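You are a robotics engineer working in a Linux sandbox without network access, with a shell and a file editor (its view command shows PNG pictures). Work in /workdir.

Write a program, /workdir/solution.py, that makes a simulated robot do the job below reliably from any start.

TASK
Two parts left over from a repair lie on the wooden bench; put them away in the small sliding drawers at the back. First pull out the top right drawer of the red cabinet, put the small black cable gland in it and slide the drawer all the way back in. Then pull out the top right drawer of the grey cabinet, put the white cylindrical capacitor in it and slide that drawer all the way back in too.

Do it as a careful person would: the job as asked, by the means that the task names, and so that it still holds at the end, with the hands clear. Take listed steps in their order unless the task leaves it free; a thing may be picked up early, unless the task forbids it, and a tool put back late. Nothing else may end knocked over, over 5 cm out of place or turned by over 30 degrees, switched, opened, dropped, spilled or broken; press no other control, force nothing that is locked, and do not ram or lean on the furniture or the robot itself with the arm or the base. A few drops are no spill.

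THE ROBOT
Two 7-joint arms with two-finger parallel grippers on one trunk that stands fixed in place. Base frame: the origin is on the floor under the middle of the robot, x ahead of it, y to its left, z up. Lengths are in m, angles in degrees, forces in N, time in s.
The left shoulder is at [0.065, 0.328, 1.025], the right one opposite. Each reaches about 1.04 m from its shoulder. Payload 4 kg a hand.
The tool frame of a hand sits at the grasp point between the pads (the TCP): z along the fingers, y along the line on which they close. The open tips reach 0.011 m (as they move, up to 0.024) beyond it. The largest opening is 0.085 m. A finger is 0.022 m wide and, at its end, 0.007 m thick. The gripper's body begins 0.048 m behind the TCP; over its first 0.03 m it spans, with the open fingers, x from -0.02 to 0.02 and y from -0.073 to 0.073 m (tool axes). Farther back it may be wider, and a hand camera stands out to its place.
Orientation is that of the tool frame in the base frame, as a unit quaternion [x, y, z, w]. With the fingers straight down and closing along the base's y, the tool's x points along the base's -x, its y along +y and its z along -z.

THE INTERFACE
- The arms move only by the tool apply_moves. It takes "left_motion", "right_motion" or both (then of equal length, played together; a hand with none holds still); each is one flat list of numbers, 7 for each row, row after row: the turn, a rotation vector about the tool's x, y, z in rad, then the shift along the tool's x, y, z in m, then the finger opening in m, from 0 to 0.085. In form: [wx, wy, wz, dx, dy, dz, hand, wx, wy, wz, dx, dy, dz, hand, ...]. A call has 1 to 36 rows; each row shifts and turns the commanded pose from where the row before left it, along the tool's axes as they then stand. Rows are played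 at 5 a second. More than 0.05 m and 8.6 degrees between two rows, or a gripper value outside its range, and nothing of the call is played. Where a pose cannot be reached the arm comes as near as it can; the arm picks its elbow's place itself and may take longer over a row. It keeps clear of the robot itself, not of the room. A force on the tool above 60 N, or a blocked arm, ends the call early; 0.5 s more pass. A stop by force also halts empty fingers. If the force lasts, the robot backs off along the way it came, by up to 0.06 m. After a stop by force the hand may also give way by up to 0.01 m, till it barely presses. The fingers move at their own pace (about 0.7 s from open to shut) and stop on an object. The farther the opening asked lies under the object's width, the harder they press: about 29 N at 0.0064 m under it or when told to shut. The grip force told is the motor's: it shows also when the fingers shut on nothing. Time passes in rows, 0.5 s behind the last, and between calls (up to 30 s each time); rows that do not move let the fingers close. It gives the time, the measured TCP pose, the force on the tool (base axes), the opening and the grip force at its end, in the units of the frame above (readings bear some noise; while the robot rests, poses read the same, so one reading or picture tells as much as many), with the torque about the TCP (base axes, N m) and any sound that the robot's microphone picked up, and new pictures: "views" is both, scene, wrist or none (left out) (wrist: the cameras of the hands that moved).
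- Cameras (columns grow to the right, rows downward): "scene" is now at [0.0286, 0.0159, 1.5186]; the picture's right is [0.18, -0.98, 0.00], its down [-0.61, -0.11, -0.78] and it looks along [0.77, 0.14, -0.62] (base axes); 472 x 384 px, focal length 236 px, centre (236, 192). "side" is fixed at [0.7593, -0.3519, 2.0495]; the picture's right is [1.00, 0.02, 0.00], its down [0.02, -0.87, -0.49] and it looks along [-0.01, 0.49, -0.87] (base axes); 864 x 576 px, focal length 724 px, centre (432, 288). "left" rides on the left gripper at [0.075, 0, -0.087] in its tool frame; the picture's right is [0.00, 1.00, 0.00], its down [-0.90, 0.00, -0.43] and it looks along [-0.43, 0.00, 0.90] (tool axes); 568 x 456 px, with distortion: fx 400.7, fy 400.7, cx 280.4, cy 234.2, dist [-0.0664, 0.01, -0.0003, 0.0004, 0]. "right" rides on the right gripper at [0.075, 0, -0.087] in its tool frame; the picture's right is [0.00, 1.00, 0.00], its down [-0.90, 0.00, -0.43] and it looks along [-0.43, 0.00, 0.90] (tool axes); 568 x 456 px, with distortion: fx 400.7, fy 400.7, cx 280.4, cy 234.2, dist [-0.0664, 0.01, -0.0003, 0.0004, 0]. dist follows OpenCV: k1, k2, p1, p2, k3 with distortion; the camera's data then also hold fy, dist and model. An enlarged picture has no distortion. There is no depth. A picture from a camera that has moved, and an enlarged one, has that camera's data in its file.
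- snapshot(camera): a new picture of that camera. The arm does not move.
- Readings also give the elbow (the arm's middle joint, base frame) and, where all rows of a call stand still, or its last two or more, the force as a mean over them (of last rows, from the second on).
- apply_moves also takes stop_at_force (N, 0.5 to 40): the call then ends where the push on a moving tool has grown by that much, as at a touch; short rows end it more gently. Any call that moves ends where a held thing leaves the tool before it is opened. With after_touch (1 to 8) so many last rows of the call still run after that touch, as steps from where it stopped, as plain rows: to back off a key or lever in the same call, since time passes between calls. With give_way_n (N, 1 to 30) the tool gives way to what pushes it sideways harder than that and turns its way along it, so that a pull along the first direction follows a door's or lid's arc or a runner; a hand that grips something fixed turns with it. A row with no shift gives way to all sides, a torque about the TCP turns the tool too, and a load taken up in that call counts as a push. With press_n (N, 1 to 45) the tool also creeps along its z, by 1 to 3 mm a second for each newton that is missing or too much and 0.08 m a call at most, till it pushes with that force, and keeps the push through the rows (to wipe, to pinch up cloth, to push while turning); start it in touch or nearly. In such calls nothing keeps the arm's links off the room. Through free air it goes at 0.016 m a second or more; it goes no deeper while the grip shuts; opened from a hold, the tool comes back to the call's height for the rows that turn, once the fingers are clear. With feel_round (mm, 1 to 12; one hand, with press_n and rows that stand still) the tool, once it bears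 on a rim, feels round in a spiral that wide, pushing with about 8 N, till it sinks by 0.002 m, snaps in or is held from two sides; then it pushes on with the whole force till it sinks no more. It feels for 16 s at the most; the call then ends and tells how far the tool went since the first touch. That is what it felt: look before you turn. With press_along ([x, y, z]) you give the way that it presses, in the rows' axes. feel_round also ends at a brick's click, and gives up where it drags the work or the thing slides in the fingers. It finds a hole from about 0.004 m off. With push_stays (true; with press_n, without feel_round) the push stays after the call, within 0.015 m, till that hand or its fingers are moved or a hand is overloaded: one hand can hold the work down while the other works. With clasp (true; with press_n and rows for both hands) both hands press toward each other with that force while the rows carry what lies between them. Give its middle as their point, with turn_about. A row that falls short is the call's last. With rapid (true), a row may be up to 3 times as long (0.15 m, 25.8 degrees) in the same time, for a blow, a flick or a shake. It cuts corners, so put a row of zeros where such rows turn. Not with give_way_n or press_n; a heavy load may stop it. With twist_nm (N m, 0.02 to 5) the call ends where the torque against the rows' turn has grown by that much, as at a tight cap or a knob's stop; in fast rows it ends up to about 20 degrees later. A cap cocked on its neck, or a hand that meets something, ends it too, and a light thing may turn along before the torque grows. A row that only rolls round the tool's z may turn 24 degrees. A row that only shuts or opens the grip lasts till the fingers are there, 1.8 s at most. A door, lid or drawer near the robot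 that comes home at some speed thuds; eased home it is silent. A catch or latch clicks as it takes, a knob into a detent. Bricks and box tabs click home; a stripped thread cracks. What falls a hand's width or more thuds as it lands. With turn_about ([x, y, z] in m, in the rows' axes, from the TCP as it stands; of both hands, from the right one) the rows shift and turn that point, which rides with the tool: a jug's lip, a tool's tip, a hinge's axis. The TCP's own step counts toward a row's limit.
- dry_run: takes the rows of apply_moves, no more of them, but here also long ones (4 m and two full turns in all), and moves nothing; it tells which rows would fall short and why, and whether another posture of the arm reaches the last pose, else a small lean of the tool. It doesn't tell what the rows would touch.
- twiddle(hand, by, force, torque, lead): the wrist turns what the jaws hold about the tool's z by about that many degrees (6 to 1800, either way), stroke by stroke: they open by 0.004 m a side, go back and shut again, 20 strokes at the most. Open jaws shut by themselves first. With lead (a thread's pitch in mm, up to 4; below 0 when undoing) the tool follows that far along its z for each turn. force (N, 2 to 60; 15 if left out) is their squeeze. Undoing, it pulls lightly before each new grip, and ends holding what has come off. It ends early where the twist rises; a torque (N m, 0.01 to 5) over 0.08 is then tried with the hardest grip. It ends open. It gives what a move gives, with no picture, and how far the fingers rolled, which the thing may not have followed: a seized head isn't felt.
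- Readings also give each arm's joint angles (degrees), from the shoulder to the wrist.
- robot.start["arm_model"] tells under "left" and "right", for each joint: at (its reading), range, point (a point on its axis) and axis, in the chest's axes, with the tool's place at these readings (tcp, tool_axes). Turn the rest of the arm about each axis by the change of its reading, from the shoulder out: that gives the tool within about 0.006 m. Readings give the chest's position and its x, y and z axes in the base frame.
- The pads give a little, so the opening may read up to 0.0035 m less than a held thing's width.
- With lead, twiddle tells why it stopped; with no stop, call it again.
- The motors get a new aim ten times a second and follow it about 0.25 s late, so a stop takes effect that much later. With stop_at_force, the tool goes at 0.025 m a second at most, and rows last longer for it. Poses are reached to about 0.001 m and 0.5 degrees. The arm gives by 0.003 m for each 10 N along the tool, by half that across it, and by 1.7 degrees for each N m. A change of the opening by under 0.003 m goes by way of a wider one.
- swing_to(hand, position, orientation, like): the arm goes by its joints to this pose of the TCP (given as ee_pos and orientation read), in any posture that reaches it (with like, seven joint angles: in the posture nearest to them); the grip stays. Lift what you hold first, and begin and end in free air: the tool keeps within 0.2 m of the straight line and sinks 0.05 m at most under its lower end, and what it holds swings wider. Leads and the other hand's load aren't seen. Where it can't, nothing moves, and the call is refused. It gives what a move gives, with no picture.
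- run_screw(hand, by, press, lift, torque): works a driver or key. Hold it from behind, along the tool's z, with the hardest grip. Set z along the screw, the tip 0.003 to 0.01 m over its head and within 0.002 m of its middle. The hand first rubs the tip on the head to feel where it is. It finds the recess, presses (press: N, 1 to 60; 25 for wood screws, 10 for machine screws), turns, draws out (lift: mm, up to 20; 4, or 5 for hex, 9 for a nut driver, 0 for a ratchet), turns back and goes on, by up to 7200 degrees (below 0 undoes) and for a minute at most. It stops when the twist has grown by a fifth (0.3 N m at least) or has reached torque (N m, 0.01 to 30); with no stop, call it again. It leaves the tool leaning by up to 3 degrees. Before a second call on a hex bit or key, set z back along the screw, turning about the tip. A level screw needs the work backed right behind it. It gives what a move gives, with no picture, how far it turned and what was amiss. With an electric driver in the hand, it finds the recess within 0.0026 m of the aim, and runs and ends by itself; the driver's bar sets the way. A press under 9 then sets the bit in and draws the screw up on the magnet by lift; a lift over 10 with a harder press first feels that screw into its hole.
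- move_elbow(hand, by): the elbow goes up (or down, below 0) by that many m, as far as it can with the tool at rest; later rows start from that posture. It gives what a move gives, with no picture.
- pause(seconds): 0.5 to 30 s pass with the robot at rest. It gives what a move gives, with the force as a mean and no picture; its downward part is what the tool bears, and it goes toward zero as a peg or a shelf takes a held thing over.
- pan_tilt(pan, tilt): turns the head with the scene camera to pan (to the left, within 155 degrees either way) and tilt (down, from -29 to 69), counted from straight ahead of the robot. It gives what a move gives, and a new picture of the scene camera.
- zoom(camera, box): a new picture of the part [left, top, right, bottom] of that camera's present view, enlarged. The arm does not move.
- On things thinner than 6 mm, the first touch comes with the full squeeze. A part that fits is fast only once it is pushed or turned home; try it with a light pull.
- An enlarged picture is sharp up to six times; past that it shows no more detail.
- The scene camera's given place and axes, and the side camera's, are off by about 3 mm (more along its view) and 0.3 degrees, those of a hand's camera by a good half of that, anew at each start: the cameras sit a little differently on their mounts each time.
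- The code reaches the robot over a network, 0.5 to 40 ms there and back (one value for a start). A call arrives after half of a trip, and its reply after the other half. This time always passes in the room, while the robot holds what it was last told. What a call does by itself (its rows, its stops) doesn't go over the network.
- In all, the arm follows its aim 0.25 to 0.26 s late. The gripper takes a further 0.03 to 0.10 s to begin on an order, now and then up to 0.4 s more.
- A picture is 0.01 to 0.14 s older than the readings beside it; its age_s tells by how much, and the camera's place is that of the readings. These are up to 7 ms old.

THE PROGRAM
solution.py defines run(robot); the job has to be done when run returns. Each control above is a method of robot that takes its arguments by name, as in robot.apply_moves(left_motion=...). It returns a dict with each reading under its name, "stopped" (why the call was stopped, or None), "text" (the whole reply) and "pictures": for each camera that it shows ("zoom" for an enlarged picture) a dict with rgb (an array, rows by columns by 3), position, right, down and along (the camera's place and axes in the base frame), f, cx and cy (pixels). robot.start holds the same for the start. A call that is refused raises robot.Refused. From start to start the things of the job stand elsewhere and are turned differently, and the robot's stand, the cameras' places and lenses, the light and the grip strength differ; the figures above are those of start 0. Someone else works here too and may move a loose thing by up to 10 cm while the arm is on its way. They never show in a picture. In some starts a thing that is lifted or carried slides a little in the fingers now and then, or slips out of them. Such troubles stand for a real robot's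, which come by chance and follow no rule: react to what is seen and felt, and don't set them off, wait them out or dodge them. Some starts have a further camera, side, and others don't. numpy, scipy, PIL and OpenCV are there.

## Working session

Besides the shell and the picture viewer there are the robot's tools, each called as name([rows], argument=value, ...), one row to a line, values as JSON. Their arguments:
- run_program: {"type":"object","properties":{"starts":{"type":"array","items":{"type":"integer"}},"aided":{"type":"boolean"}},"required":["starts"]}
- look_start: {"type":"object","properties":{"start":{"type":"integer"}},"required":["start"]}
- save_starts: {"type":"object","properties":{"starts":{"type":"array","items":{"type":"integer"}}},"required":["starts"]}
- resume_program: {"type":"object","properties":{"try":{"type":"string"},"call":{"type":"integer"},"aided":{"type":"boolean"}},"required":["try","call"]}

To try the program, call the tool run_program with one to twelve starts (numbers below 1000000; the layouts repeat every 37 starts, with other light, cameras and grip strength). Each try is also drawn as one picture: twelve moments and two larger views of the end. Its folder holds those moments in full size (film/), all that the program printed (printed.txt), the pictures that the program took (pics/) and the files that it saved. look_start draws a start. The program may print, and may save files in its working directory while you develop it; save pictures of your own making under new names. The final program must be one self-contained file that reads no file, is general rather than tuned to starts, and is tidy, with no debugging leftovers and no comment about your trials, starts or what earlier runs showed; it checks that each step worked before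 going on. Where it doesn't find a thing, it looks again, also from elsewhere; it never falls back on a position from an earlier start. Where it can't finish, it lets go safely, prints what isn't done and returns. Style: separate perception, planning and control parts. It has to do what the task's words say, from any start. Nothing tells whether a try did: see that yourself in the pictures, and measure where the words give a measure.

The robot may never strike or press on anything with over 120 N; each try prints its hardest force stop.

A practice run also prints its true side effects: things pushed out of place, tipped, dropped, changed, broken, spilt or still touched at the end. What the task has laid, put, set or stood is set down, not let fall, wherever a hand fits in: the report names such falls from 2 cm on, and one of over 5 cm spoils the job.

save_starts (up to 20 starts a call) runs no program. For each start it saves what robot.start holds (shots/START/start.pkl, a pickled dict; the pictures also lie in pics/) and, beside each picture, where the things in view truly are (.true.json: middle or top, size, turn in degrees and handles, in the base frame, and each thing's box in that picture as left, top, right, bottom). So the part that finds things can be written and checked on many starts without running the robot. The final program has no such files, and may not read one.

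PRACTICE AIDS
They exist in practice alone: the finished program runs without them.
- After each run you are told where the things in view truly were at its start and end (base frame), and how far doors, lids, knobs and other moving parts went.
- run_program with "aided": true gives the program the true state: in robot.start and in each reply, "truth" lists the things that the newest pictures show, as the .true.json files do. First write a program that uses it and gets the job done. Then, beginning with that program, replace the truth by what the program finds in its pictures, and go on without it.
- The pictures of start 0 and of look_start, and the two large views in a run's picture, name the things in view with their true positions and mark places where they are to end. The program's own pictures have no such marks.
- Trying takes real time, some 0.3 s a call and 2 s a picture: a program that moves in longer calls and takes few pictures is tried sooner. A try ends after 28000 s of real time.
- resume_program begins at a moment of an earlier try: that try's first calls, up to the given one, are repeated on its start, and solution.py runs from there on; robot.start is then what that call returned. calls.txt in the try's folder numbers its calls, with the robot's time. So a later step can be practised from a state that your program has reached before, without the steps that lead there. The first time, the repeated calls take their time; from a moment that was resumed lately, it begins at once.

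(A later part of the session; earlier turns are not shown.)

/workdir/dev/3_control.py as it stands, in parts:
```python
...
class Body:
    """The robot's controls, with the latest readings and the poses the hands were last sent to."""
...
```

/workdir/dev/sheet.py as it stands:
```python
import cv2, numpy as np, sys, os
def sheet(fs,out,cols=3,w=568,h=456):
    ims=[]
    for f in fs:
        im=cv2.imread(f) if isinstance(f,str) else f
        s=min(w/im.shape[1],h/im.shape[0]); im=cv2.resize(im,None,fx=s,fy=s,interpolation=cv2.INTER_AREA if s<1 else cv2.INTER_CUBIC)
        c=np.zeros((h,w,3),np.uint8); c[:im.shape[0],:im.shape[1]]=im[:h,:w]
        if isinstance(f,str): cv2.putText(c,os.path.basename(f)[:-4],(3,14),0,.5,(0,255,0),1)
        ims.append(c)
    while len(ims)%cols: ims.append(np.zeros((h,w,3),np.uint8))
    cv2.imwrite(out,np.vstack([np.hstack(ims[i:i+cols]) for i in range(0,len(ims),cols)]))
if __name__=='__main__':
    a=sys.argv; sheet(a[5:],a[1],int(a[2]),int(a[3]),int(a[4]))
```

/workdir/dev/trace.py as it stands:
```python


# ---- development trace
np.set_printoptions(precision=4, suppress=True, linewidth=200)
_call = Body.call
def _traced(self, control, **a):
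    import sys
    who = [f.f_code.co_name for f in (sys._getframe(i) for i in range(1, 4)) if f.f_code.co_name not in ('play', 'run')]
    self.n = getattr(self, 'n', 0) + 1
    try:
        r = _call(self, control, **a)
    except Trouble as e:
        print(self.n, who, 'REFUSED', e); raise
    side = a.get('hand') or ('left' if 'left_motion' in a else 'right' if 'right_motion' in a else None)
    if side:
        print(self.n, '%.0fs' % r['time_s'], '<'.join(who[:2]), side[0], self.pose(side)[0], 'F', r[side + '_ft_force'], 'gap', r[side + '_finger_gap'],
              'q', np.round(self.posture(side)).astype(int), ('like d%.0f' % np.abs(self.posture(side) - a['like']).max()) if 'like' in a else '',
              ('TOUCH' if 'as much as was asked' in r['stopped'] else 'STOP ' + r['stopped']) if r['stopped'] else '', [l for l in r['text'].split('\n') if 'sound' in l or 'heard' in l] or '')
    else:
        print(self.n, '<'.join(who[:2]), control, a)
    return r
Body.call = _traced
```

View /workdir/pics/a.png

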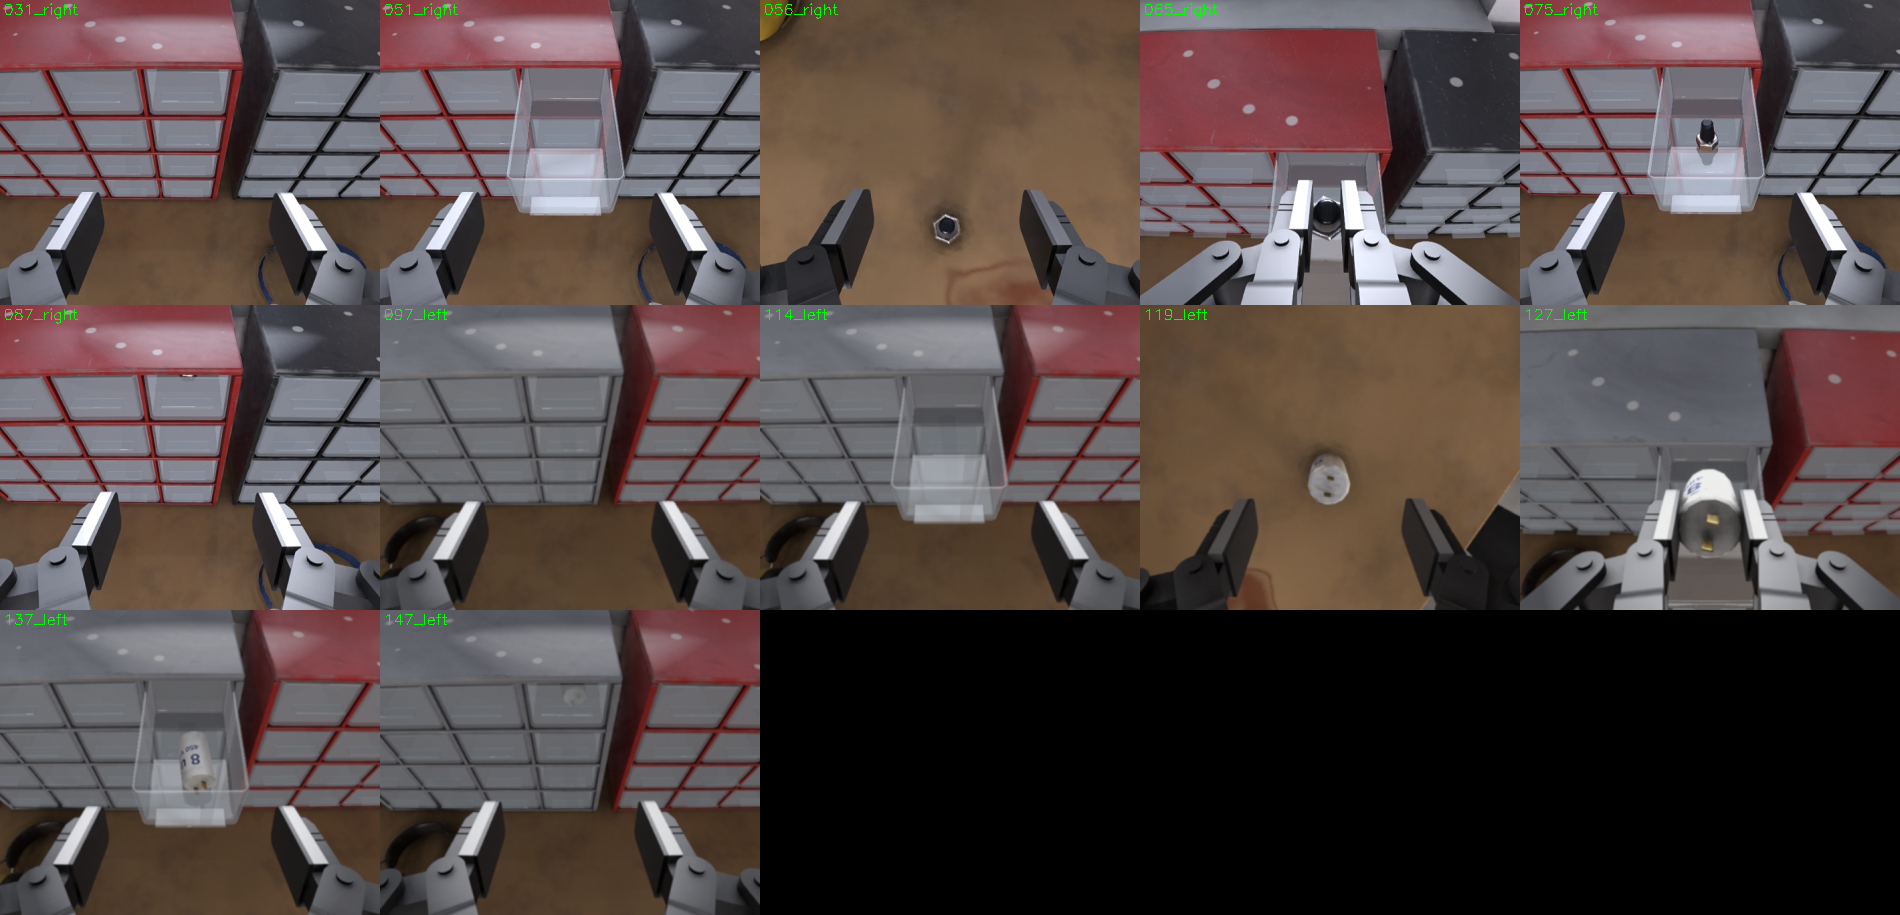

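```bash
cd /workdir/dev; python3 - <<'E'
s=open('trace.py').read()
s=s.replace("_call = Body.call\n","""_call = Body.call
_print = print
def log(*a):
    with open('trace.txt', 'a') as f: _print(*a, file=f)
def print(*a):
    _print(*a); log(*a)
""").replace("        print(self.n","        log(self.n")
open('trace.py','w').write(s)
s=open('aided.py').read().replace("print(","log(")
open('aided.py','w').write(s)
E
cat 0_head.py 1a_picture.py aided.py 2_plan.py 3_control.py trace.py > ../solution.py
```

```text
(no output)
```

run_program(starts=[4,8,17,18,22], aided=true)

```text
start 4: the program crashed; ended at 89 s after 50 calls; force stops 0; side effects: gland is still touched; picture: runs/007_start4/film.png
truly, at the start (base frame, m): third top right small parts cabinet drawer middle [0.551, -0.842, 1.098], slid to 0.0 (shut 0.0, open 0.125); cable gland middle [0.494, -0.248, 0.867], turned 106.0 degrees; third top right small parts cabinet drawer inside top [0.552, -0.843, 1.081], turned -135.0 degrees; second top right small parts cabinet drawer middle [0.855, -0.538, 1.098], slid to 0.0 (shut 0.0, open 0.125); capacitor middle [0.247, -0.387, 0.881], turned 83.0 degrees; returned pump middle [0.131, -0.632, 0.99], turned -115.0 degrees
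truly, at the end (base frame, m): third top right small parts cabinet drawer middle [0.463, -0.753, 1.098], slid to 0.1248 (shut 0.0, open 0.125); cable gland middle [0.542, -0.452, 1.165], turned 102.0 degrees; third top right small parts cabinet drawer inside top [0.464, -0.755, 1.081], turned -135.0 degrees; second top right small parts cabinet drawer middle [0.855, -0.538, 1.098], slid to 0.0 (shut 0.0, open 0.125); capacitor middle [0.247, -0.387, 0.881], turned 83.0 degrees; second top right small parts cabinet drawer inside top [0.856, -0.539, 1.081], turned -135.0 degrees; third top left small parts cabinet drawer middle [0.757, -0.636, 1.098], slid to 0.0 (shut 0.0, open 0.125); third top second small parts cabinet drawer middle [0.688, -0.705, 1.098], slid to 0.0 (shut 0.0, open 0.125); third second left small parts cabinet drawer middle [0.757, -0.636, 1.025], slid to 0.0 (shut 0.0, open 0.125); third second second small parts cabinet drawer middle [0.688, -0.705, 1.025], slid to 0.0 (shut 0.0, open 0.125); third top third small parts cabinet drawer middle [0.62, -0.773, 1.098], slid to 0.0 (shut 0.0, open 0.125); second second right small parts cabinet drawer middle [0.855, -0.538, 1.025], slid to 0.0 (shut 0.0, open 0.125); third second third small parts cabinet drawer middle [0.62, -0.773, 1.025], slid to 0.0 (shut 0.0, open 0.125); third third left small parts cabinet drawer middle [0.757, -0.636, 0.952], slid to 0.0 (shut 0.0, open 0.125); third third second small parts cabinet drawer middle [0.688, -0.705, 0.952], slid to 0.0 (shut 0.0, open 0.125); second top third small parts cabinet drawer middle [0.924, -0.469, 1.098], slid to 0.0 (shut 0.0, open 0.125)
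truly, parts that move: third top right small parts cabinet drawer slides from 0 (shut) to 125 (open) mm: 0 at the start, 0 to 124.8 on the way, 124.8 at the end; second top right small parts cabinet drawer slides from 0 (shut) to 125 (open) mm: 0 at the start, 0 to 0 on the way, 0 at the end; third top left small parts cabinet drawer slides from 0 (shut) to 125 (open) mm: 0 at the start, 0 to 0 on the way, 0 at the end; third top second small parts cabinet drawer slides from 0 (shut) to 125 (open) mm: 0 at the start, 0 to 0 on the way, 0 at the end; third top third small parts cabinet drawer slides from 0 (shut) to 125 (open) mm: 0 at the start, 0 to 0 on the way, 0 at the end; third second left small parts cabinet drawer slides from 0 (shut) to 125 (open) mm: 0 at the start, 0 to 0 on the way, 0 at the end; third second second small parts cabinet drawer slides from 0 (shut) to 125 (open) mm: 0 at the start, 0 to 0 on the way, 0 at the end; second second right small parts cabinet drawer slides from 0 (shut) to 125 (open) mm: 0 at the start, 0 to 0 on the way, 0 at the end
Traceback (most recent call last):
  File "solution.py", line 917, in run
    job.put_away(GLAND, "red", (GLAND, CAPACITOR))
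    ~~~~~~~~~~~~^^^^^^^^^^^^^^^^^^^^^^^^^^^^^^^^^^
  File "solution.py", line 906, in put_away
    self.put_in(grasp, colour)
    ~~~~~~~~~~~^^^^^^^^^^^^^^^
  File "solution.py", line 884, in put_in
    self.travel(side, poses)
    ~~~~~~~~~~~^^^^^^^^^^^^^
  File "solution.py", line 742, in travel
    self.body.swing(side, *stop)
    ~~~~~~~~~~~~~~~^^^^^^^^^^^^^
  File "solution.py", line 707, in swing
    reply = self.call("swing_to", hand=side, position=position.tolist(), like=posture.tolist(),
  File "solution.py", line 935, in _traced
    r = _call(self, control, **a)
  File "solution.py", line 645, in call
    raise Trouble("%s was refused: %s" % (control, refusal)) from None
<run_path>.Trouble: swing_to was refused: it found no way there; nothing moved

start 8: the program ran to its end; ended at 233 s after 124 calls; force stops 0; side effects: none; picture: runs/007_start8/film.png
truly, at the start (base frame, m): third top right small parts cabinet drawer middle [0.622, -0.842, 1.098], slid to 0.0 (shut 0.0, open 0.125); cable gland middle [0.4, -0.25, 0.867], turned 107.0 degrees; second top right small parts cabinet drawer middle [0.926, -0.538, 1.098], slid to 0.0 (shut 0.0, open 0.125); capacitor middle [0.441, -0.412, 0.881], turned 69.0 degrees; second top right small parts cabinet drawer inside top [0.927, -0.539, 1.081], turned -135.0 degrees; returned pump middle [0.202, -0.632, 0.99], turned -115.0 degrees; returned pump middle [0.079, -0.71, 0.99], turned -150.0 degrees; safety goggles middle [0.318, -0.813, 0.887], turned -125.0 degrees; oil can middle [0.128, -0.933, 0.943], turned -135.0 degrees
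truly, at the end (base frame, m): third top right small parts cabinet drawer middle [0.622, -0.842, 1.098], slid to -0.0 (shut 0.0, open 0.125); cable gland middle [0.621, -0.842, 1.098], turned 124.0 degrees; third top right small parts cabinet drawer inside top [0.623, -0.843, 1.081], turned -135.0 degrees; second top right small parts cabinet drawer middle [0.926, -0.538, 1.098], slid to -0.0 (shut 0.0, open 0.125); capacitor middle [0.908, -0.529, 1.096], turned 46.0 degrees; returned pump middle [0.079, -0.71, 0.99], turned -150.0 degrees; oil can middle [0.128, -0.933, 0.943], turned -135.0 degrees
truly, parts that move: third top right small parts cabinet drawer slides from 0 (shut) to 125 (open) mm: 0 at the start, 0 to 124.8 on the way, -0 at the end; second top right small parts cabinet drawer slides from 0 (shut) to 125 (open) mm: 0 at the start, 0 to 124.8 on the way, -0 at the end; fourth top third small parts cabinet drawer slides from 0 (shut) to 125 (open) mm: 0 at the start, 0 to 0 on the way, 0 at the end; fourth top second small parts cabinet drawer slides from 0 (shut) to 125 (open) mm: 0 at the start, 0 to 0 on the way, 0 at the end; fourth top right small parts cabinet drawer slides from 0 (shut) to 125 (open) mm: 0 at the start, 0 to 0 on the way, 0 at the end; fourth second right small parts cabinet drawer slides from 0 (shut) to 125 (open) mm: 0 at the start, 0 to 0 on the way, 0 at the end; fourth second third small parts cabinet drawer slides from 0 (shut) to 125 (open) mm: 0 at the start, 0 to 0 on the way, 0 at the end; fourth third right small parts cabinet drawer slides from 0 (shut) to 125 (open) mm: 0 at the start, 0 to 0 on the way, 0 at the end

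start 17: the program ran to its end; ended at 239 s after 124 calls; force stops 0; side effects: none; picture: runs/007_start17/film.png
truly, at the start (base frame, m): third top right small parts cabinet drawer middle [0.835, -0.155, 1.098], slid to 0.0 (shut 0.0, open 0.125); cable gland middle [0.556, 0.179, 0.867], turned -13.0 degrees; third top right small parts cabinet drawer inside top [0.837, -0.155, 1.081], turned -90.0 degrees; second top right small parts cabinet drawer middle [0.835, 0.275, 1.098], slid to 0.0 (shut 0.0, open 0.125); capacitor middle [0.368, -0.065, 0.881], turned 68.0 degrees; returned pump middle [0.391, -0.304, 0.991], turned -69.0 degrees; returned pump middle [0.358, -0.447, 0.99], turned -105.0 degrees; safety goggles middle [0.6, -0.35, 0.887], turned -80.0 degrees; ear defenders middle [0.63, 0.511, 0.891], turned -90.0 degrees; oil can middle [0.55, -0.57, 0.943], turned -90.0 degrees; wire brush middle [0.37, 0.7, 0.87], turned -5.0 degrees
truly, at the end (base frame, m): third top right small parts cabinet drawer middle [0.835, -0.155, 1.098], slid to -0.0 (shut 0.0, open 0.125); cable gland middle [0.822, -0.158, 1.098], turned -31.0 degrees; third top right small parts cabinet drawer inside top [0.837, -0.155, 1.081], turned -90.0 degrees; second top right small parts cabinet drawer middle [0.835, 0.275, 1.098], slid to -0.0 (shut 0.0, open 0.125); capacitor middle [0.823, 0.265, 1.096], turned -87.0 degrees
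truly, parts that move: third top right small parts cabinet drawer slides from 0 (shut) to 125 (open) mm: 0 at the start, 0 to 124.8 on the way, -0 at the end; second top right small parts cabinet drawer slides from 0 (shut) to 125 (open) mm: 0 at the start, 0 to 124.8 on the way, -0 at the end; fourth top third small parts cabinet drawer slides from 0 (shut) to 125 (open) mm: 0 at the start, 0 to 0 on the way, 0 at the end; fourth top second small parts cabinet drawer slides from 0 (shut) to 125 (open) mm: 0 at the start, 0 to 0 on the way, 0 at the end; fourth top right small parts cabinet drawer slides from 0 (shut) to 125 (open) mm: 0 at the start, 0 to 0 on the way, 0 at the end; fourth top left small parts cabinet drawer slides from 0 (shut) to 125 (open) mm: 0 at the start, 0 to 0 on the way, 0 at the end; fourth second third small parts cabinet drawer slides from 0 (shut) to 125 (open) mm: 0 at the start, 0 to 0 on the way, 0 at the end; fourth second second small parts cabinet drawer slides from 0 (shut) to 125 (open) mm: 0 at the start, 0 to 0 on the way, 0 at the end

start 18: the program ran to its end; ended at 243 s after 129 calls; force stops 0; side effects: none; picture: runs/007_start18/film.png
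truly, at the start (base frame, m): third top right small parts cabinet drawer middle [0.842, 0.551, 1.098], slid to 0.0 (shut 0.0, open 0.125); cable gland middle [0.25, 0.33, 0.867], turned -123.0 degrees; third top right small parts cabinet drawer inside top [0.843, 0.552, 1.081], turned -45.0 degrees; second top right small parts cabinet drawer middle [0.538, 0.855, 1.098], slid to 0.0 (shut 0.0, open 0.125); capacitor middle [0.486, 0.249, 0.881], turned 179.0 degrees; returned pump middle [0.632, 0.131, 0.99], turned -25.0 degrees
truly, at the end (base frame, m): third top right small parts cabinet drawer middle [0.842, 0.551, 1.098], slid to -0.0 (shut 0.0, open 0.125); cable gland middle [0.836, 0.545, 1.098], turned 134.0 degrees; second top right small parts cabinet drawer middle [0.538, 0.855, 1.098], slid to -0.0 (shut 0.0, open 0.125); capacitor middle [0.531, 0.843, 1.096], turned 135.0 degrees; second top right small parts cabinet drawer inside top [0.539, 0.856, 1.081], turned -45.0 degrees; top right small parts cabinet drawer middle [0.234, 1.159, 1.098], slid to 0.0 (shut 0.0, open 0.125); wire brush middle [-0.092, 0.827, 0.87], turned 40.0 degrees; top third small parts cabinet drawer middle [0.165, 1.228, 1.098], slid to 0.0 (shut 0.0, open 0.125); cross screwdriver middle [-0.177, 0.884, 0.865], turned 50.0 degrees; top second small parts cabinet drawer middle [0.096, 1.296, 1.098], slid to 0.0 (shut 0.0, open 0.125); second top left small parts cabinet drawer middle [0.332, 1.061, 1.098], slid to 0.0 (shut 0.0, open 0.125); second right small parts cabinet drawer middle [0.234, 1.159, 1.025], slid to 0.0 (shut 0.0, open 0.125); second third small parts cabinet drawer middle [0.165, 1.228, 1.025], slid to 0.0 (shut 0.0, open 0.125)
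truly, parts that move: third top right small parts cabinet drawer slides from 0 (shut) to 125 (open) mm: 0 at the start, 0 to 124.8 on the way, -0 at the end; second top right small parts cabinet drawer slides from 0 (shut) to 125 (open) mm: 0 at the start, 0 to 124.8 on the way, -0 at the end; third top left small parts cabinet drawer slides from 0 (shut) to 125 (open) mm: 0 at the start, 0 to 0 on the way, 0 at the end; third top second small parts cabinet drawer slides from 0 (shut) to 125 (open) mm: 0 at the start, 0 to 0 on the way, 0 at the end; third second left small parts cabinet drawer slides from 0 (shut) to 125 (open) mm: 0 at the start, 0 to 0 on the way, 0 at the end; third second second small parts cabinet drawer slides from 0 (shut) to 125 (open) mm: 0 at the start, 0 to 0 on the way, 0 at the end; second second right small parts cabinet drawer slides from 0 (shut) to 125 (open) mm: 0 at the start, 0 to 0 on the way, 0 at the end; second top third small parts cabinet drawer slides from 0 (shut) to 125 (open) mm: 0 at the start, 0 to 0 on the way, 0 at the end

start 22: the program crashed; ended at 89 s after 50 calls; force stops 0; side effects: none; picture: runs/007_start22/film.png
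truly, at the start (base frame, m): third top right small parts cabinet drawer middle [0.785, -0.305, 1.098], slid to 0.0 (shut 0.0, open 0.125); cable gland middle [0.466, -0.053, 0.867], turned 145.0 degrees; third top right small parts cabinet drawer inside top [0.787, -0.305, 1.081], turned -90.0 degrees; second top right small parts cabinet drawer middle [0.785, 0.125, 1.098], slid to 0.0 (shut 0.0, open 0.125); capacitor middle [0.209, -0.18, 0.881], turned -70.0 degrees; returned pump middle [0.34, -0.454, 0.99], turned -70.0 degrees; ear defenders middle [0.58, 0.37, 0.891], turned -90.0 degrees; returned pump middle [0.308, -0.597, 0.99], turned -105.0 degrees; safety goggles middle [0.55, -0.5, 0.887], turned -80.0 degrees; wire brush middle [0.32, 0.55, 0.87], turned -5.0 degrees; second top second small parts cabinet drawer middle [0.785, 0.319, 1.098], slid to 0.0 (shut 0.0, open 0.125); second top left small parts cabinet drawer middle [0.785, 0.416, 1.098], slid to 0.0 (shut 0.0, open 0.125); cross screwdriver middle [0.3, 0.65, 0.865], turned 5.0 degrees; second second second small parts cabinet drawer middle [0.785, 0.319, 1.025], slid to 0.0 (shut 0.0, open 0.125); third second right small parts cabinet drawer middle [0.785, -0.305, 1.025], slid to 0.0 (shut 0.0, open 0.125); fourth top left small parts cabinet drawer middle [0.785, -0.444, 1.098], slid to 0.0 (shut 0.0, open 0.125)
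truly, at the end (base frame, m): third top right small parts cabinet drawer middle [0.66, -0.306, 1.098], slid to 0.1248 (shut 0.0, open 0.125); cable gland middle [0.666, 0.0, 0.859], turned -121.0 degrees; third top right small parts cabinet drawer inside top [0.662, -0.306, 1.081], turned -90.0 degrees; second top right small parts cabinet drawer middle [0.785, 0.125, 1.098], slid to 0.0 (shut 0.0, open 0.125); capacitor middle [0.209, -0.18, 0.881], turned -70.0 degrees; third top third small parts cabinet drawer middle [0.785, -0.208, 1.098], slid to 0.0 (shut 0.0, open 0.125); third top second small parts cabinet drawer middle [0.785, -0.111, 1.098], slid to 0.0 (shut 0.0, open 0.125); third second third small parts cabinet drawer middle [0.785, -0.208, 1.025], slid to 0.0 (shut 0.0, open 0.125); third second right small parts cabinet drawer middle [0.785, -0.305, 1.025], slid to 0.0 (shut 0.0, open 0.125); fourth top left small parts cabinet drawer middle [0.785, -0.444, 1.098], slid to 0.0 (shut 0.0, open 0.125); third second second small parts cabinet drawer middle [0.785, -0.111, 1.025], slid to 0.0 (shut 0.0, open 0.125); third top left small parts cabinet drawer middle [0.785, -0.014, 1.098], slid to 0.0 (shut 0.0, open 0.125); third third third small parts cabinet drawer middle [0.785, -0.208, 0.952], slid to 0.0 (shut 0.0, open 0.125); fourth second left small parts cabinet drawer middle [0.785, -0.444, 1.025], slid to 0.0 (shut 0.0, open 0.125); third third right small parts cabinet drawer middle [0.785, -0.305, 0.952], slid to 0.0 (shut 0.0, open 0.125); third second left small parts cabinet drawer middle [0.785, -0.014, 1.025], slid to 0.0 (shut 0.0, open 0.125)
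truly, parts that move: third top right small parts cabinet drawer slides from 0 (shut) to 125 (open) mm: 0 at the start, 0 to 124.8 on the way, 124.8 at the end; second top right small parts cabinet drawer slides from 0 (shut) to 125 (open) mm: 0 at the start, 0 to 0 on the way, 0 at the end; second top second small parts cabinet drawer slides from 0 (shut) to 125 (open) mm: 0 at the start, 0 to 0 on the way, 0 at the end; second top left small parts cabinet drawer slides from 0 (shut) to 125 (open) mm: 0 at the start, 0 to 0 on the way, 0 at the end; second second second small parts cabinet drawer slides from 0 (shut) to 125 (open) mm: 0 at the start, 0 to 0 on the way, 0 at the end; third second right small parts cabinet drawer slides from 0 (shut) to 125 (open) mm: 0 at the start, 0 to 0 on the way, 0 at the end; fourth top left small parts cabinet drawer slides from 0 (shut) to 125 (open) mm: 0 at the start, 0 to 0 on the way, 0 at the end; third top third small parts cabinet drawer slides from 0 (shut) to 125 (open) mm: 0 at the start, 0 to 0 on the way, 0 at the end
Traceback (most recent call last):
  File "solution.py", line 917, in run
    job.put_away(GLAND, "red", (GLAND, CAPACITOR))
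    ~~~~~~~~~~~~^^^^^^^^^^^^^^^^^^^^^^^^^^^^^^^^^^
  File "solution.py", line 906, in put_away
    self.put_in(grasp, colour)
    ~~~~~~~~~~~^^^^^^^^^^^^^^^
  File "solution.py", line 884, in put_in
    self.travel(side, poses)
    ~~~~~~~~~~~^^^^^^^^^^^^^
  File "solution.py", line 742, in travel
    self.body.swing(side, *stop)
    ~~~~~~~~~~~~~~~^^^^^^^^^^^^^
  File "solution.py", line 711, in swing
    raise Trouble("the %s arm was stopped: %s" % (side, reply["stopped"]))
<run_path>.Trouble: the right arm was stopped: stopped (right hand): the held thing left the tool; the commanded pose is now the measured one
```

```bash
cd /workdir; for s in 4 22; do echo == $s; tail -n 11 runs/007_start$s/trace.txt | sed 's/_traced<//' | cut -c1-170; done; for s in 8 17 18; do echo == $s; grep -E "held |like d[1-9][0-9]|thud" runs/007_start$s/trace.txt | cut -c1-170; done; cd dev; python3 - <<'E'
from sheet import sheet
import glob
fs=[]
for s in (4,8,17,18,22):
    g=sorted(glob.glob(f'../runs/007_start{s}/pics/*_scene.png')); fs.append(g[2])
fs.append(sorted(glob.glob('../runs/006_start0/pics/*_scene.png'))[2])
sheet(fs,'../pics/a.png',3,472,384)
E
```

```text
== 4
41 73s swing r [ 0.5226 -0.4897  1.1835] F [-0.2, 0.0, -0.7] gap 0.0784 q [-134   12 -130  111   51   32  -62] like d5  
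42 76s swing r [ 0.4911 -0.246   0.968 ] F [0.4, 0.3, -0.1] gap 0.0784 q [-123  -18 -136  112    9   38  -52] like d7  
43 78s grip r [ 0.4913 -0.246   0.9688] F [-0.6, -0.7, 0.2] gap 0.0704 q [-123  -18 -136  112    9   38  -52]   
44 look snapshot {'camera': 'right'}
true cable gland [0.494, -0.248, 0.867] 0 106.0
45 79s line r [ 0.4904 -0.2468  0.9383] F [0.0, 0.0, 0.4] gap 0.0704 q [-124  -21 -136  115    6   32  -50]   
46 82s line r [ 0.492  -0.2462  0.8922] F [0.3, 0.5, -0.6] gap 0.0704 q [-127  -26 -138  118    2   24  -48]   
47 84s grip r [ 0.4921 -0.2463  0.8934] F [-0.4, -0.4, 0.1] gap 0.0144 q [-127  -26 -138  118    2   24  -48]   
48 86s line r [ 0.4912 -0.2467  0.9678] F [0.4, -0.3, -0.7] gap 0.0144 q [-122  -18 -134  112    8   38  -50]   
49 89s swing r [ 0.5334 -0.4485  1.1899] F [0.6, 1.3, 0.0] gap 0.0144 q [-113   -1 -104   92   15   52  -32] like d5  
50 ['_traced', 'swing', 'travel'] REFUSED swing_to was refused: it found no way there; nothing moved
== 22
41 73s swing r [ 0.465  -0.0579  0.9679] F [0.1, -0.3, 0.5] gap 0.0781 q [-128  -26 -126  110  114  -63  -69] like d0  
42 74s grip r [ 0.465  -0.0579  0.9679] F [0.2, 0.6, 0.6] gap 0.0698 q [-128  -26 -126  110  114  -63  -69]   
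43 look snapshot {'camera': 'right'}
true cable gland [0.466, -0.053, 0.867] 0 145.0
44 76s line r [ 0.4659 -0.0584  0.9384] F [0.4, 0.1, 0.4] gap 0.0698 q [-130  -30 -127  113  109  -62  -63]   
45 78s line r [ 0.4636 -0.0581  0.8929] F [-0.6, 0.3, 0.3] gap 0.0698 q [-133  -35 -130  116  102  -60  -55]   
46 80s grip r [ 0.4638 -0.0582  0.8939] F [-0.9, -0.2, 0.4] gap 0.0141 q [-133  -35 -130  116  102  -60  -55]   
47 83s line r [ 0.4637 -0.0591  0.9687] F [0.0, -0.5, -1.2] gap 0.0141 q [-128  -26 -126  111  114  -63  -69]   
48 86s swing r [ 0.5635 -0.1734  1.3196] F [0.1, 0.5, -0.2] gap 0.0141 q [-118    2 -110   91  121  -55 -101] like d9  
49 88s swing r [ 0.6115 -0.2398  1.2596] F [0.0, -0.2, -0.1] gap 0.0 q [-127  -14 -103   81  127  -66 -126] like d1  ['heard: thud']
50 89s swing r [ 0.6122 -0.2422  1.259 ] F [0.6, 1.0, -1.6] gap 0.0 q [-127  -14 -102   81  127  -66 -127] like d24 STOP stopped (right hand): the held thing left the too
== 8
held [-0.0156  0.      0.0407] [ 0.4226 -0.     -0.9063] [('cable gland', [0.512, -0.733, 1.201], 10)]
held [-0.0136  0.      0.0569] [ 0.2588  0.     -0.9659] [('capacitor', [0.817, -0.429, 1.206], 40)]
== 17
22 39s _traced<swing r [ 0.5802 -0.1546  1.2007] F [0.0, 0.1, -0.4] gap 0.0854 q [ 54   0  19 106  61  34 -76] like d20  
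held [-0.0237 -0.      0.0357] [ 0.7071  0.     -0.7071] [('cable gland', [0.678, -0.155, 1.2], 10)]
held [0.0136 0.     0.0569] [-0.2588  0.     -0.9659] [('capacitor', [0.679, 0.275, 1.206], 50)]
== 18
held [-0.0237  0.      0.0357] [ 0.7071  0.     -0.7071] [('cable gland', [0.734, 0.442, 1.202], 5)]
held [ 0.0136 -0.      0.0569] [-0.2588  0.     -0.9659] [('capacitor', [0.427, 0.744, 1.206], 50)]
```

View /workdir/pics/a.png

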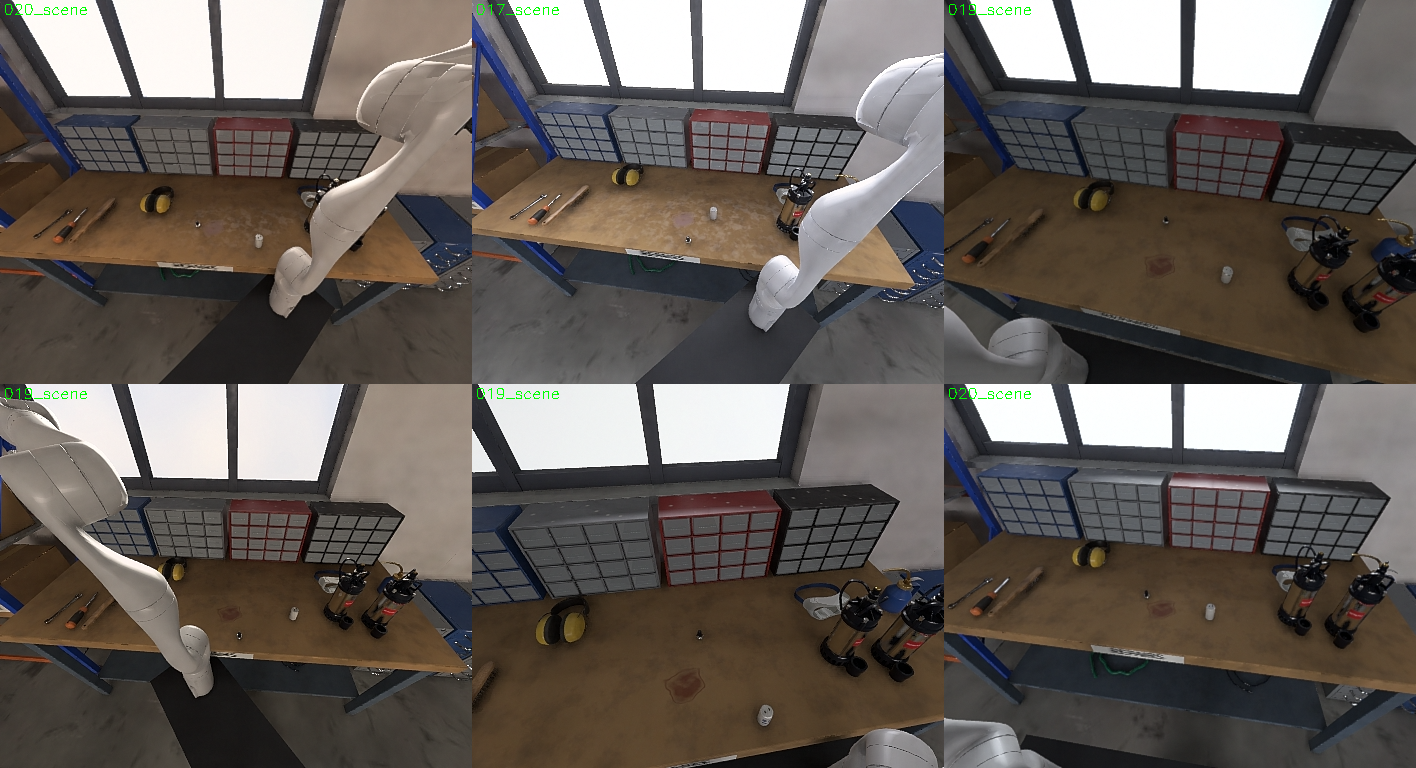

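```bash
cd /workdir/dev; ls -la; cat 0_head.py 1a_picture.py aided.py
```

```text
total 88
drwxr-xr-x 2 agent agent  4096 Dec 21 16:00 .
drwxr-xr-x 7 agent agent  4096 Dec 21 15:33 ..
-rw-r--r-- 1 agent agent  4949 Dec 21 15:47 0_head.py
-rw-r--r-- 1 agent agent  2990 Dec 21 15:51 1a_picture.py
-rw-r--r-- 1 agent agent 18954 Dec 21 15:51 2_plan.py
-rw-r--r-- 1 agent agent 14038 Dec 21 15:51 3_control.py
-rw-r--r-- 1 agent agent  1954 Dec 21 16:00 aided.py
-rw-r--r-- 1 agent agent  1066 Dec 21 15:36 cam.py
-rw-r--r-- 1 agent agent   812 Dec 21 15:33 e1.py
-rw-r--r-- 1 agent agent  1718 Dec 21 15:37 e2.py
-rw-r--r-- 1 agent agent  2660 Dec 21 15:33 lib0.py
-rw-r--r-- 1 agent agent   723 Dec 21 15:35 sheet.py
-rw-r--r-- 1 agent agent  2431 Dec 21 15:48 tplan.py
-rw-r--r-- 1 agent agent  1261 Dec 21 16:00 trace.py
"""Puts a cable gland and a capacitor away in the top right drawers of two small-parts cabinets.

Lengths are in metres, angles in degrees, forces in newtons; places are in the robot's base frame.
The file has four parts: the things' shapes, perception, planning and control.
"""
from dataclasses import dataclass, replace
from itertools import product

import cv2
import numpy as np
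from scipy import ndimage
from scipy.optimize import minimize
from scipy.spatial.transform import Rotation

# ======================================================================================
# Shapes of the things and of the hand
# ======================================================================================

UP = np.array([0.0, 0.0, 1.0])
SIDES = ("left", "right")

# A cabinet holds 4 x 4 drawers. Heights count from the bench, depths from the cabinet's front.
CABINET_WIDTH, CABINET_HEIGHT, CABINET_DEPTH = 0.40, 0.30, 0.16
COLUMN_PITCH, ROW_PITCH = 0.097, 0.073
FRONT_WIDTH, FRONT_BOTTOM, FRONT_TOP, FRONT_RECESS = 0.087, 0.010, 0.075, 0.002
TOP_DRAWER_FLOOR = 0.231
# A drawer. Heights count from its floor.
DRAWER_TRAVEL, DRAWER_WIDTH, DRAWER_RIM = 0.125, 0.083, 0.060
TAB_HEIGHT, TAB_WIDTH, TAB_LENGTH = 0.032, 0.056, 0.020

FINGER_HALF_WIDTH = 0.011
FULL_OPENING = 0.085
# Balls that cover the wrist and the half-open hand: x, y, z in the tool frame, and radius.
HAND_BALLS = np.array(
    [[0, 0, z, 0.050] for z in (-0.26, -0.21, -0.16)]
    + [[0, 0, -0.105, 0.042], [0.085, 0, -0.095, 0.026], [-0.040, 0, -0.095, 0.028]]
    + [[x, s * y, z, r] for s in (-1, 1) for x, y, z, r in (
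        (0.060, 0.025, -0.150, 0.028), (0, 0.052, -0.072, 0.026),
        (0, 0.048, -0.032, 0.024), (0, 0.038, 0.005, 0.014))])


class Trouble(Exception):
    """A step did not work out."""


def heading(azimuth):
    a = np.radians(azimuth)
    return np.array([np.cos(a), np.sin(a), 0.0])


def azimuth_of(vector):
    return float(np.degrees(np.arctan2(vector[1], vector[0])))


def unit(vectors):
    return vectors / np.maximum(np.linalg.norm(vectors, axis=-1, keepdims=True), 1e-9)


def tool_axes(azimuth, tilt):
    """The tool's axes with the fingers tilted from straight down toward azimuth, camera ahead."""
    ahead, t = heading(azimuth), np.radians(tilt)
    x, z = ahead * np.cos(t) + UP * np.sin(t), ahead * np.sin(t) - UP * np.cos(t)
    return np.column_stack([x, np.cross(z, x), z])


def tip_reach(opening):
    """How far the finger tips stand beyond the TCP at this opening."""
    return float(np.sqrt(0.0575 ** 2 - (opening / 2 - 0.0055) ** 2) - 0.033)


@dataclass(frozen=True)
class Frame:
    """An upright frame on a cabinet's front: x into the cabinet, y to the left, z up."""
    origin: np.ndarray
    yaw: float

    @property
    def axes(self):
        return np.array([heading(self.yaw), heading(self.yaw + 90), UP])

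    def place(self, local):
        return self.origin + np.asarray(local, float) @ self.axes

    def local(self, place):
        return (np.asarray(place, float) - self.origin) @ self.axes.T

    def moved(self, shift, turn=0.0):
        return Frame(self.place(shift), self.yaw + turn)


@dataclass(frozen=True)
class Part:
    """A round part. Distances count along its axis from its foot."""
    name: str
    dark: bool
    profile: tuple          # (distance, radius) pairs of its outline
    middle: float           # its centre of mass
    hold_standing: float    # where the pads take it when it stands
    holds_lying: tuple      # and where they may take it when it lies
    widths: tuple           # least and greatest opening at which it is properly held
    must_lie: bool          # too tall to stand in a drawer

    @property
    def radius(self):
        return max(radius for _, radius in self.profile)

    @property
    def length(self):
        return self.profile[-1][0]


GLAND = Part("cable gland", True, ((0, 0.0113), (0.009, 0.0113), (0.034, 0.0055)),
             0.013, 0.025, (0.006,), (0.008, 0.026), False)
CAPACITOR = Part("capacitor", False, ((0, 0.0148), (0.054, 0.0148)),
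                 0.027, 0.041, (0.014, 0.027, 0.040), (0.024, 0.034), True)


@dataclass(frozen=True)
class Sighting:
    """Where a part is: the middle of its foot, and the direction of its axis from there."""
    part: Part
    foot: np.ndarray
    axis: np.ndarray
    match: float = 1.0

    @property
    def standing(self):
        return self.axis[2] > 0.7

    @property
    def centre(self):
        return self.along(self.part.middle)

    def along(self, distance):
        return self.foot + self.axis * distance

    def outline(self):
        """Points on the rims of the part."""
        first = unit(np.cross(self.axis, [0.6, 0.5, 0.62]))
        turn = np.linspace(0, 2 * np.pi, 20, endpoint=False)[:, None]
        ring = np.cos(turn) * first + np.sin(turn) * np.cross(self.axis, first)
        return np.vstack([self.along(d) + r * ring for d, r in self.part.profile])


# ======================================================================================
# Perception
# ======================================================================================

# The grid on which the bench is mapped, in the frame of the red cabinet.
BENCH_CELL = 0.0125
BENCH_X = np.arange(-0.75, 0.001, BENCH_CELL)
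BENCH_Y = np.arange(-1.2, 1.201, BENCH_CELL)


class Picture:
    """A picture with its camera. Pixel places count from the middle of the first pixel."""

    def __init__(self, data):
        self.rgb = np.asarray(data["rgb"], np.float32)
        self.height, self.width = self.rgb.shape[:2]
        self.position = np.array(data["position"], float)
        self.axes = np.array([data["right"], data["down"], data["along"]], float)
        self.focal = np.array([data["f"], data.get("fy", data["f"])], float)
        self.centre = np.array([data["cx"], data["cy"]], float) - 0.5
        self.distortion = np.array(data.get("dist", np.zeros(5)), float)

    def project(self, points):
        seen = (np.asarray(points, float) - self.position) @ self.axes.T
        x, y = np.moveaxis(np.clip(seen[..., :2] / np.maximum(seen[..., 2:], 1e-3), -2, 2), -1, 0)
        k1, k2, p1, p2, k3 = self.distortion
        r2 = x * x + y * y
        gain = 1 + r2 * (k1 + r2 * (k2 + r2 * k3))
        bent = (x * gain + 2 * p1 * x * y + p2 * (r2 + 2 * x * x),
                y * gain + 2 * p2 * x * y + p1 * (r2 + 2 * y * y))
        return np.stack(bent, -1) * self.focal + self.centre

    def ray(self, pixel):
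        flat = (np.asarray(pixel, float) - self.centre) / self.focal
        straight = cv2.undistortPoints(flat.reshape(1, 1, 2), np.eye(3), self.distortion)[0, 0]
        return unit(np.append(straight, 1) @ self.axes)

    def at_height(self, pixel, height):
        ray = self.ray(pixel)
        return self.position + ray * (height - self.position[2]) / min(ray[2], -0.05)

    def scale(self, point):
        """Pixels for each metre at this point."""
        return self.focal[0] / max((point - self.position) @ self.axes[2], 0.02)

    def shows(self, points):
        pixels = self.project(points)
        return np.all((pixels >= 1) & (pixels <= [self.width - 2, self.height - 2]), -1)

    def sample(self, image, points):
        """The values of an image of this picture's size at a 2-D array of points."""
        pixels = self.project(points).astype(np.float32)
        return cv2.remap(image, pixels[..., 0], pixels[..., 1], cv2.INTER_LINEAR)

    def box_around(self, points, least_width=0):
        """A box of the picture's shape, inside it, that covers these points as far as it can."""
        pixels = self.project(points).reshape(-1, 2)
        size = np.array([self.width, self.height], float)
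        box = size * min(max(*(np.ptp(pixels, axis=0) / size), least_width / self.width), 1)
        corner = np.clip((pixels.min(0) + pixels.max(0) - box) / 2, 0, size - box)
        return [int(v) for v in (*corner, *(corner + box))]


class Eyes:
    def __init__(self, body, pan):
        self.body=body; self.pan=pan; self.T={}
    def truth(self):
        for t in self.body.readings.get('truth',[]): self.T[t['name']]=t
        return self.T
    def find_cabinets(self):
        self.truth(); wide=self.body.turn_head(self.pan,38); T=self.truth(); C={}
        for k,n in (('red','third'),('grey','second')):
            t=T[n+' top right small parts cabinet drawer']; yaw=azimuth_of(-np.array(t['axis']))
            C[k]=Frame(np.array(t['handles'][0]),yaw).moved((0.008,1.5*COLUMN_PITCH,-TAB_HEIGHT-TOP_DRAWER_FLOOR))
            log('cab',k,C[k].origin,C[k].yaw)
            self.body.zoom('scene',wide.box_around(C[k].place([[0,y,z] for y in(-.28,.28) for z in(-.05,.38)])))
        return C
    def sight(self,p):
        t=self.truth()[p.name]; log('true',t['name'],t['centre'],t['tilt'],t['yaw']); return Sighting(p,np.array([*t['centre'][:2],0.85]),UP)
    def find_parts(self,row,parts):
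        c=row.place((-.3,.1,0)); self.wide=wide=self.body.turn_head(azimuth_of(c),42)
        S={p:self.sight(p) for p in parts}
        if len(parts)==2:
            for p,s in S.items():
                self.body.zoom('scene',wide.box_around(s.centre+[[.04,0.05,0]],160))
                self.body.zoom('scene',wide.box_around([s.centre],80))
        return S
    def map_bench(self,row,seen,shoulders):
        X,Y=np.meshgrid(BENCH_X,BENCH_Y,indexing='ij'); H=np.zeros(X.shape)
        for x,y in ((-.37,-.2945),(-.402,-.4375)): H[(np.abs(X-x)<.08)&(np.abs(Y-y)<.06)]=.29
        return H
    def refine_drawer(self,side,d):
        self.body.look(side); return d
    def check_part(self,side,expected,level):
        self.body.look(side); return self.sight(expected.part)
    def check_held(self,side,held):
        self.body.look(side); log('held',held.foot,held.axis,[ (t['name'],t['centre'],t['tilt']) for t in self.body.readings.get('truth',[]) if t['name']==held.part.name])
```

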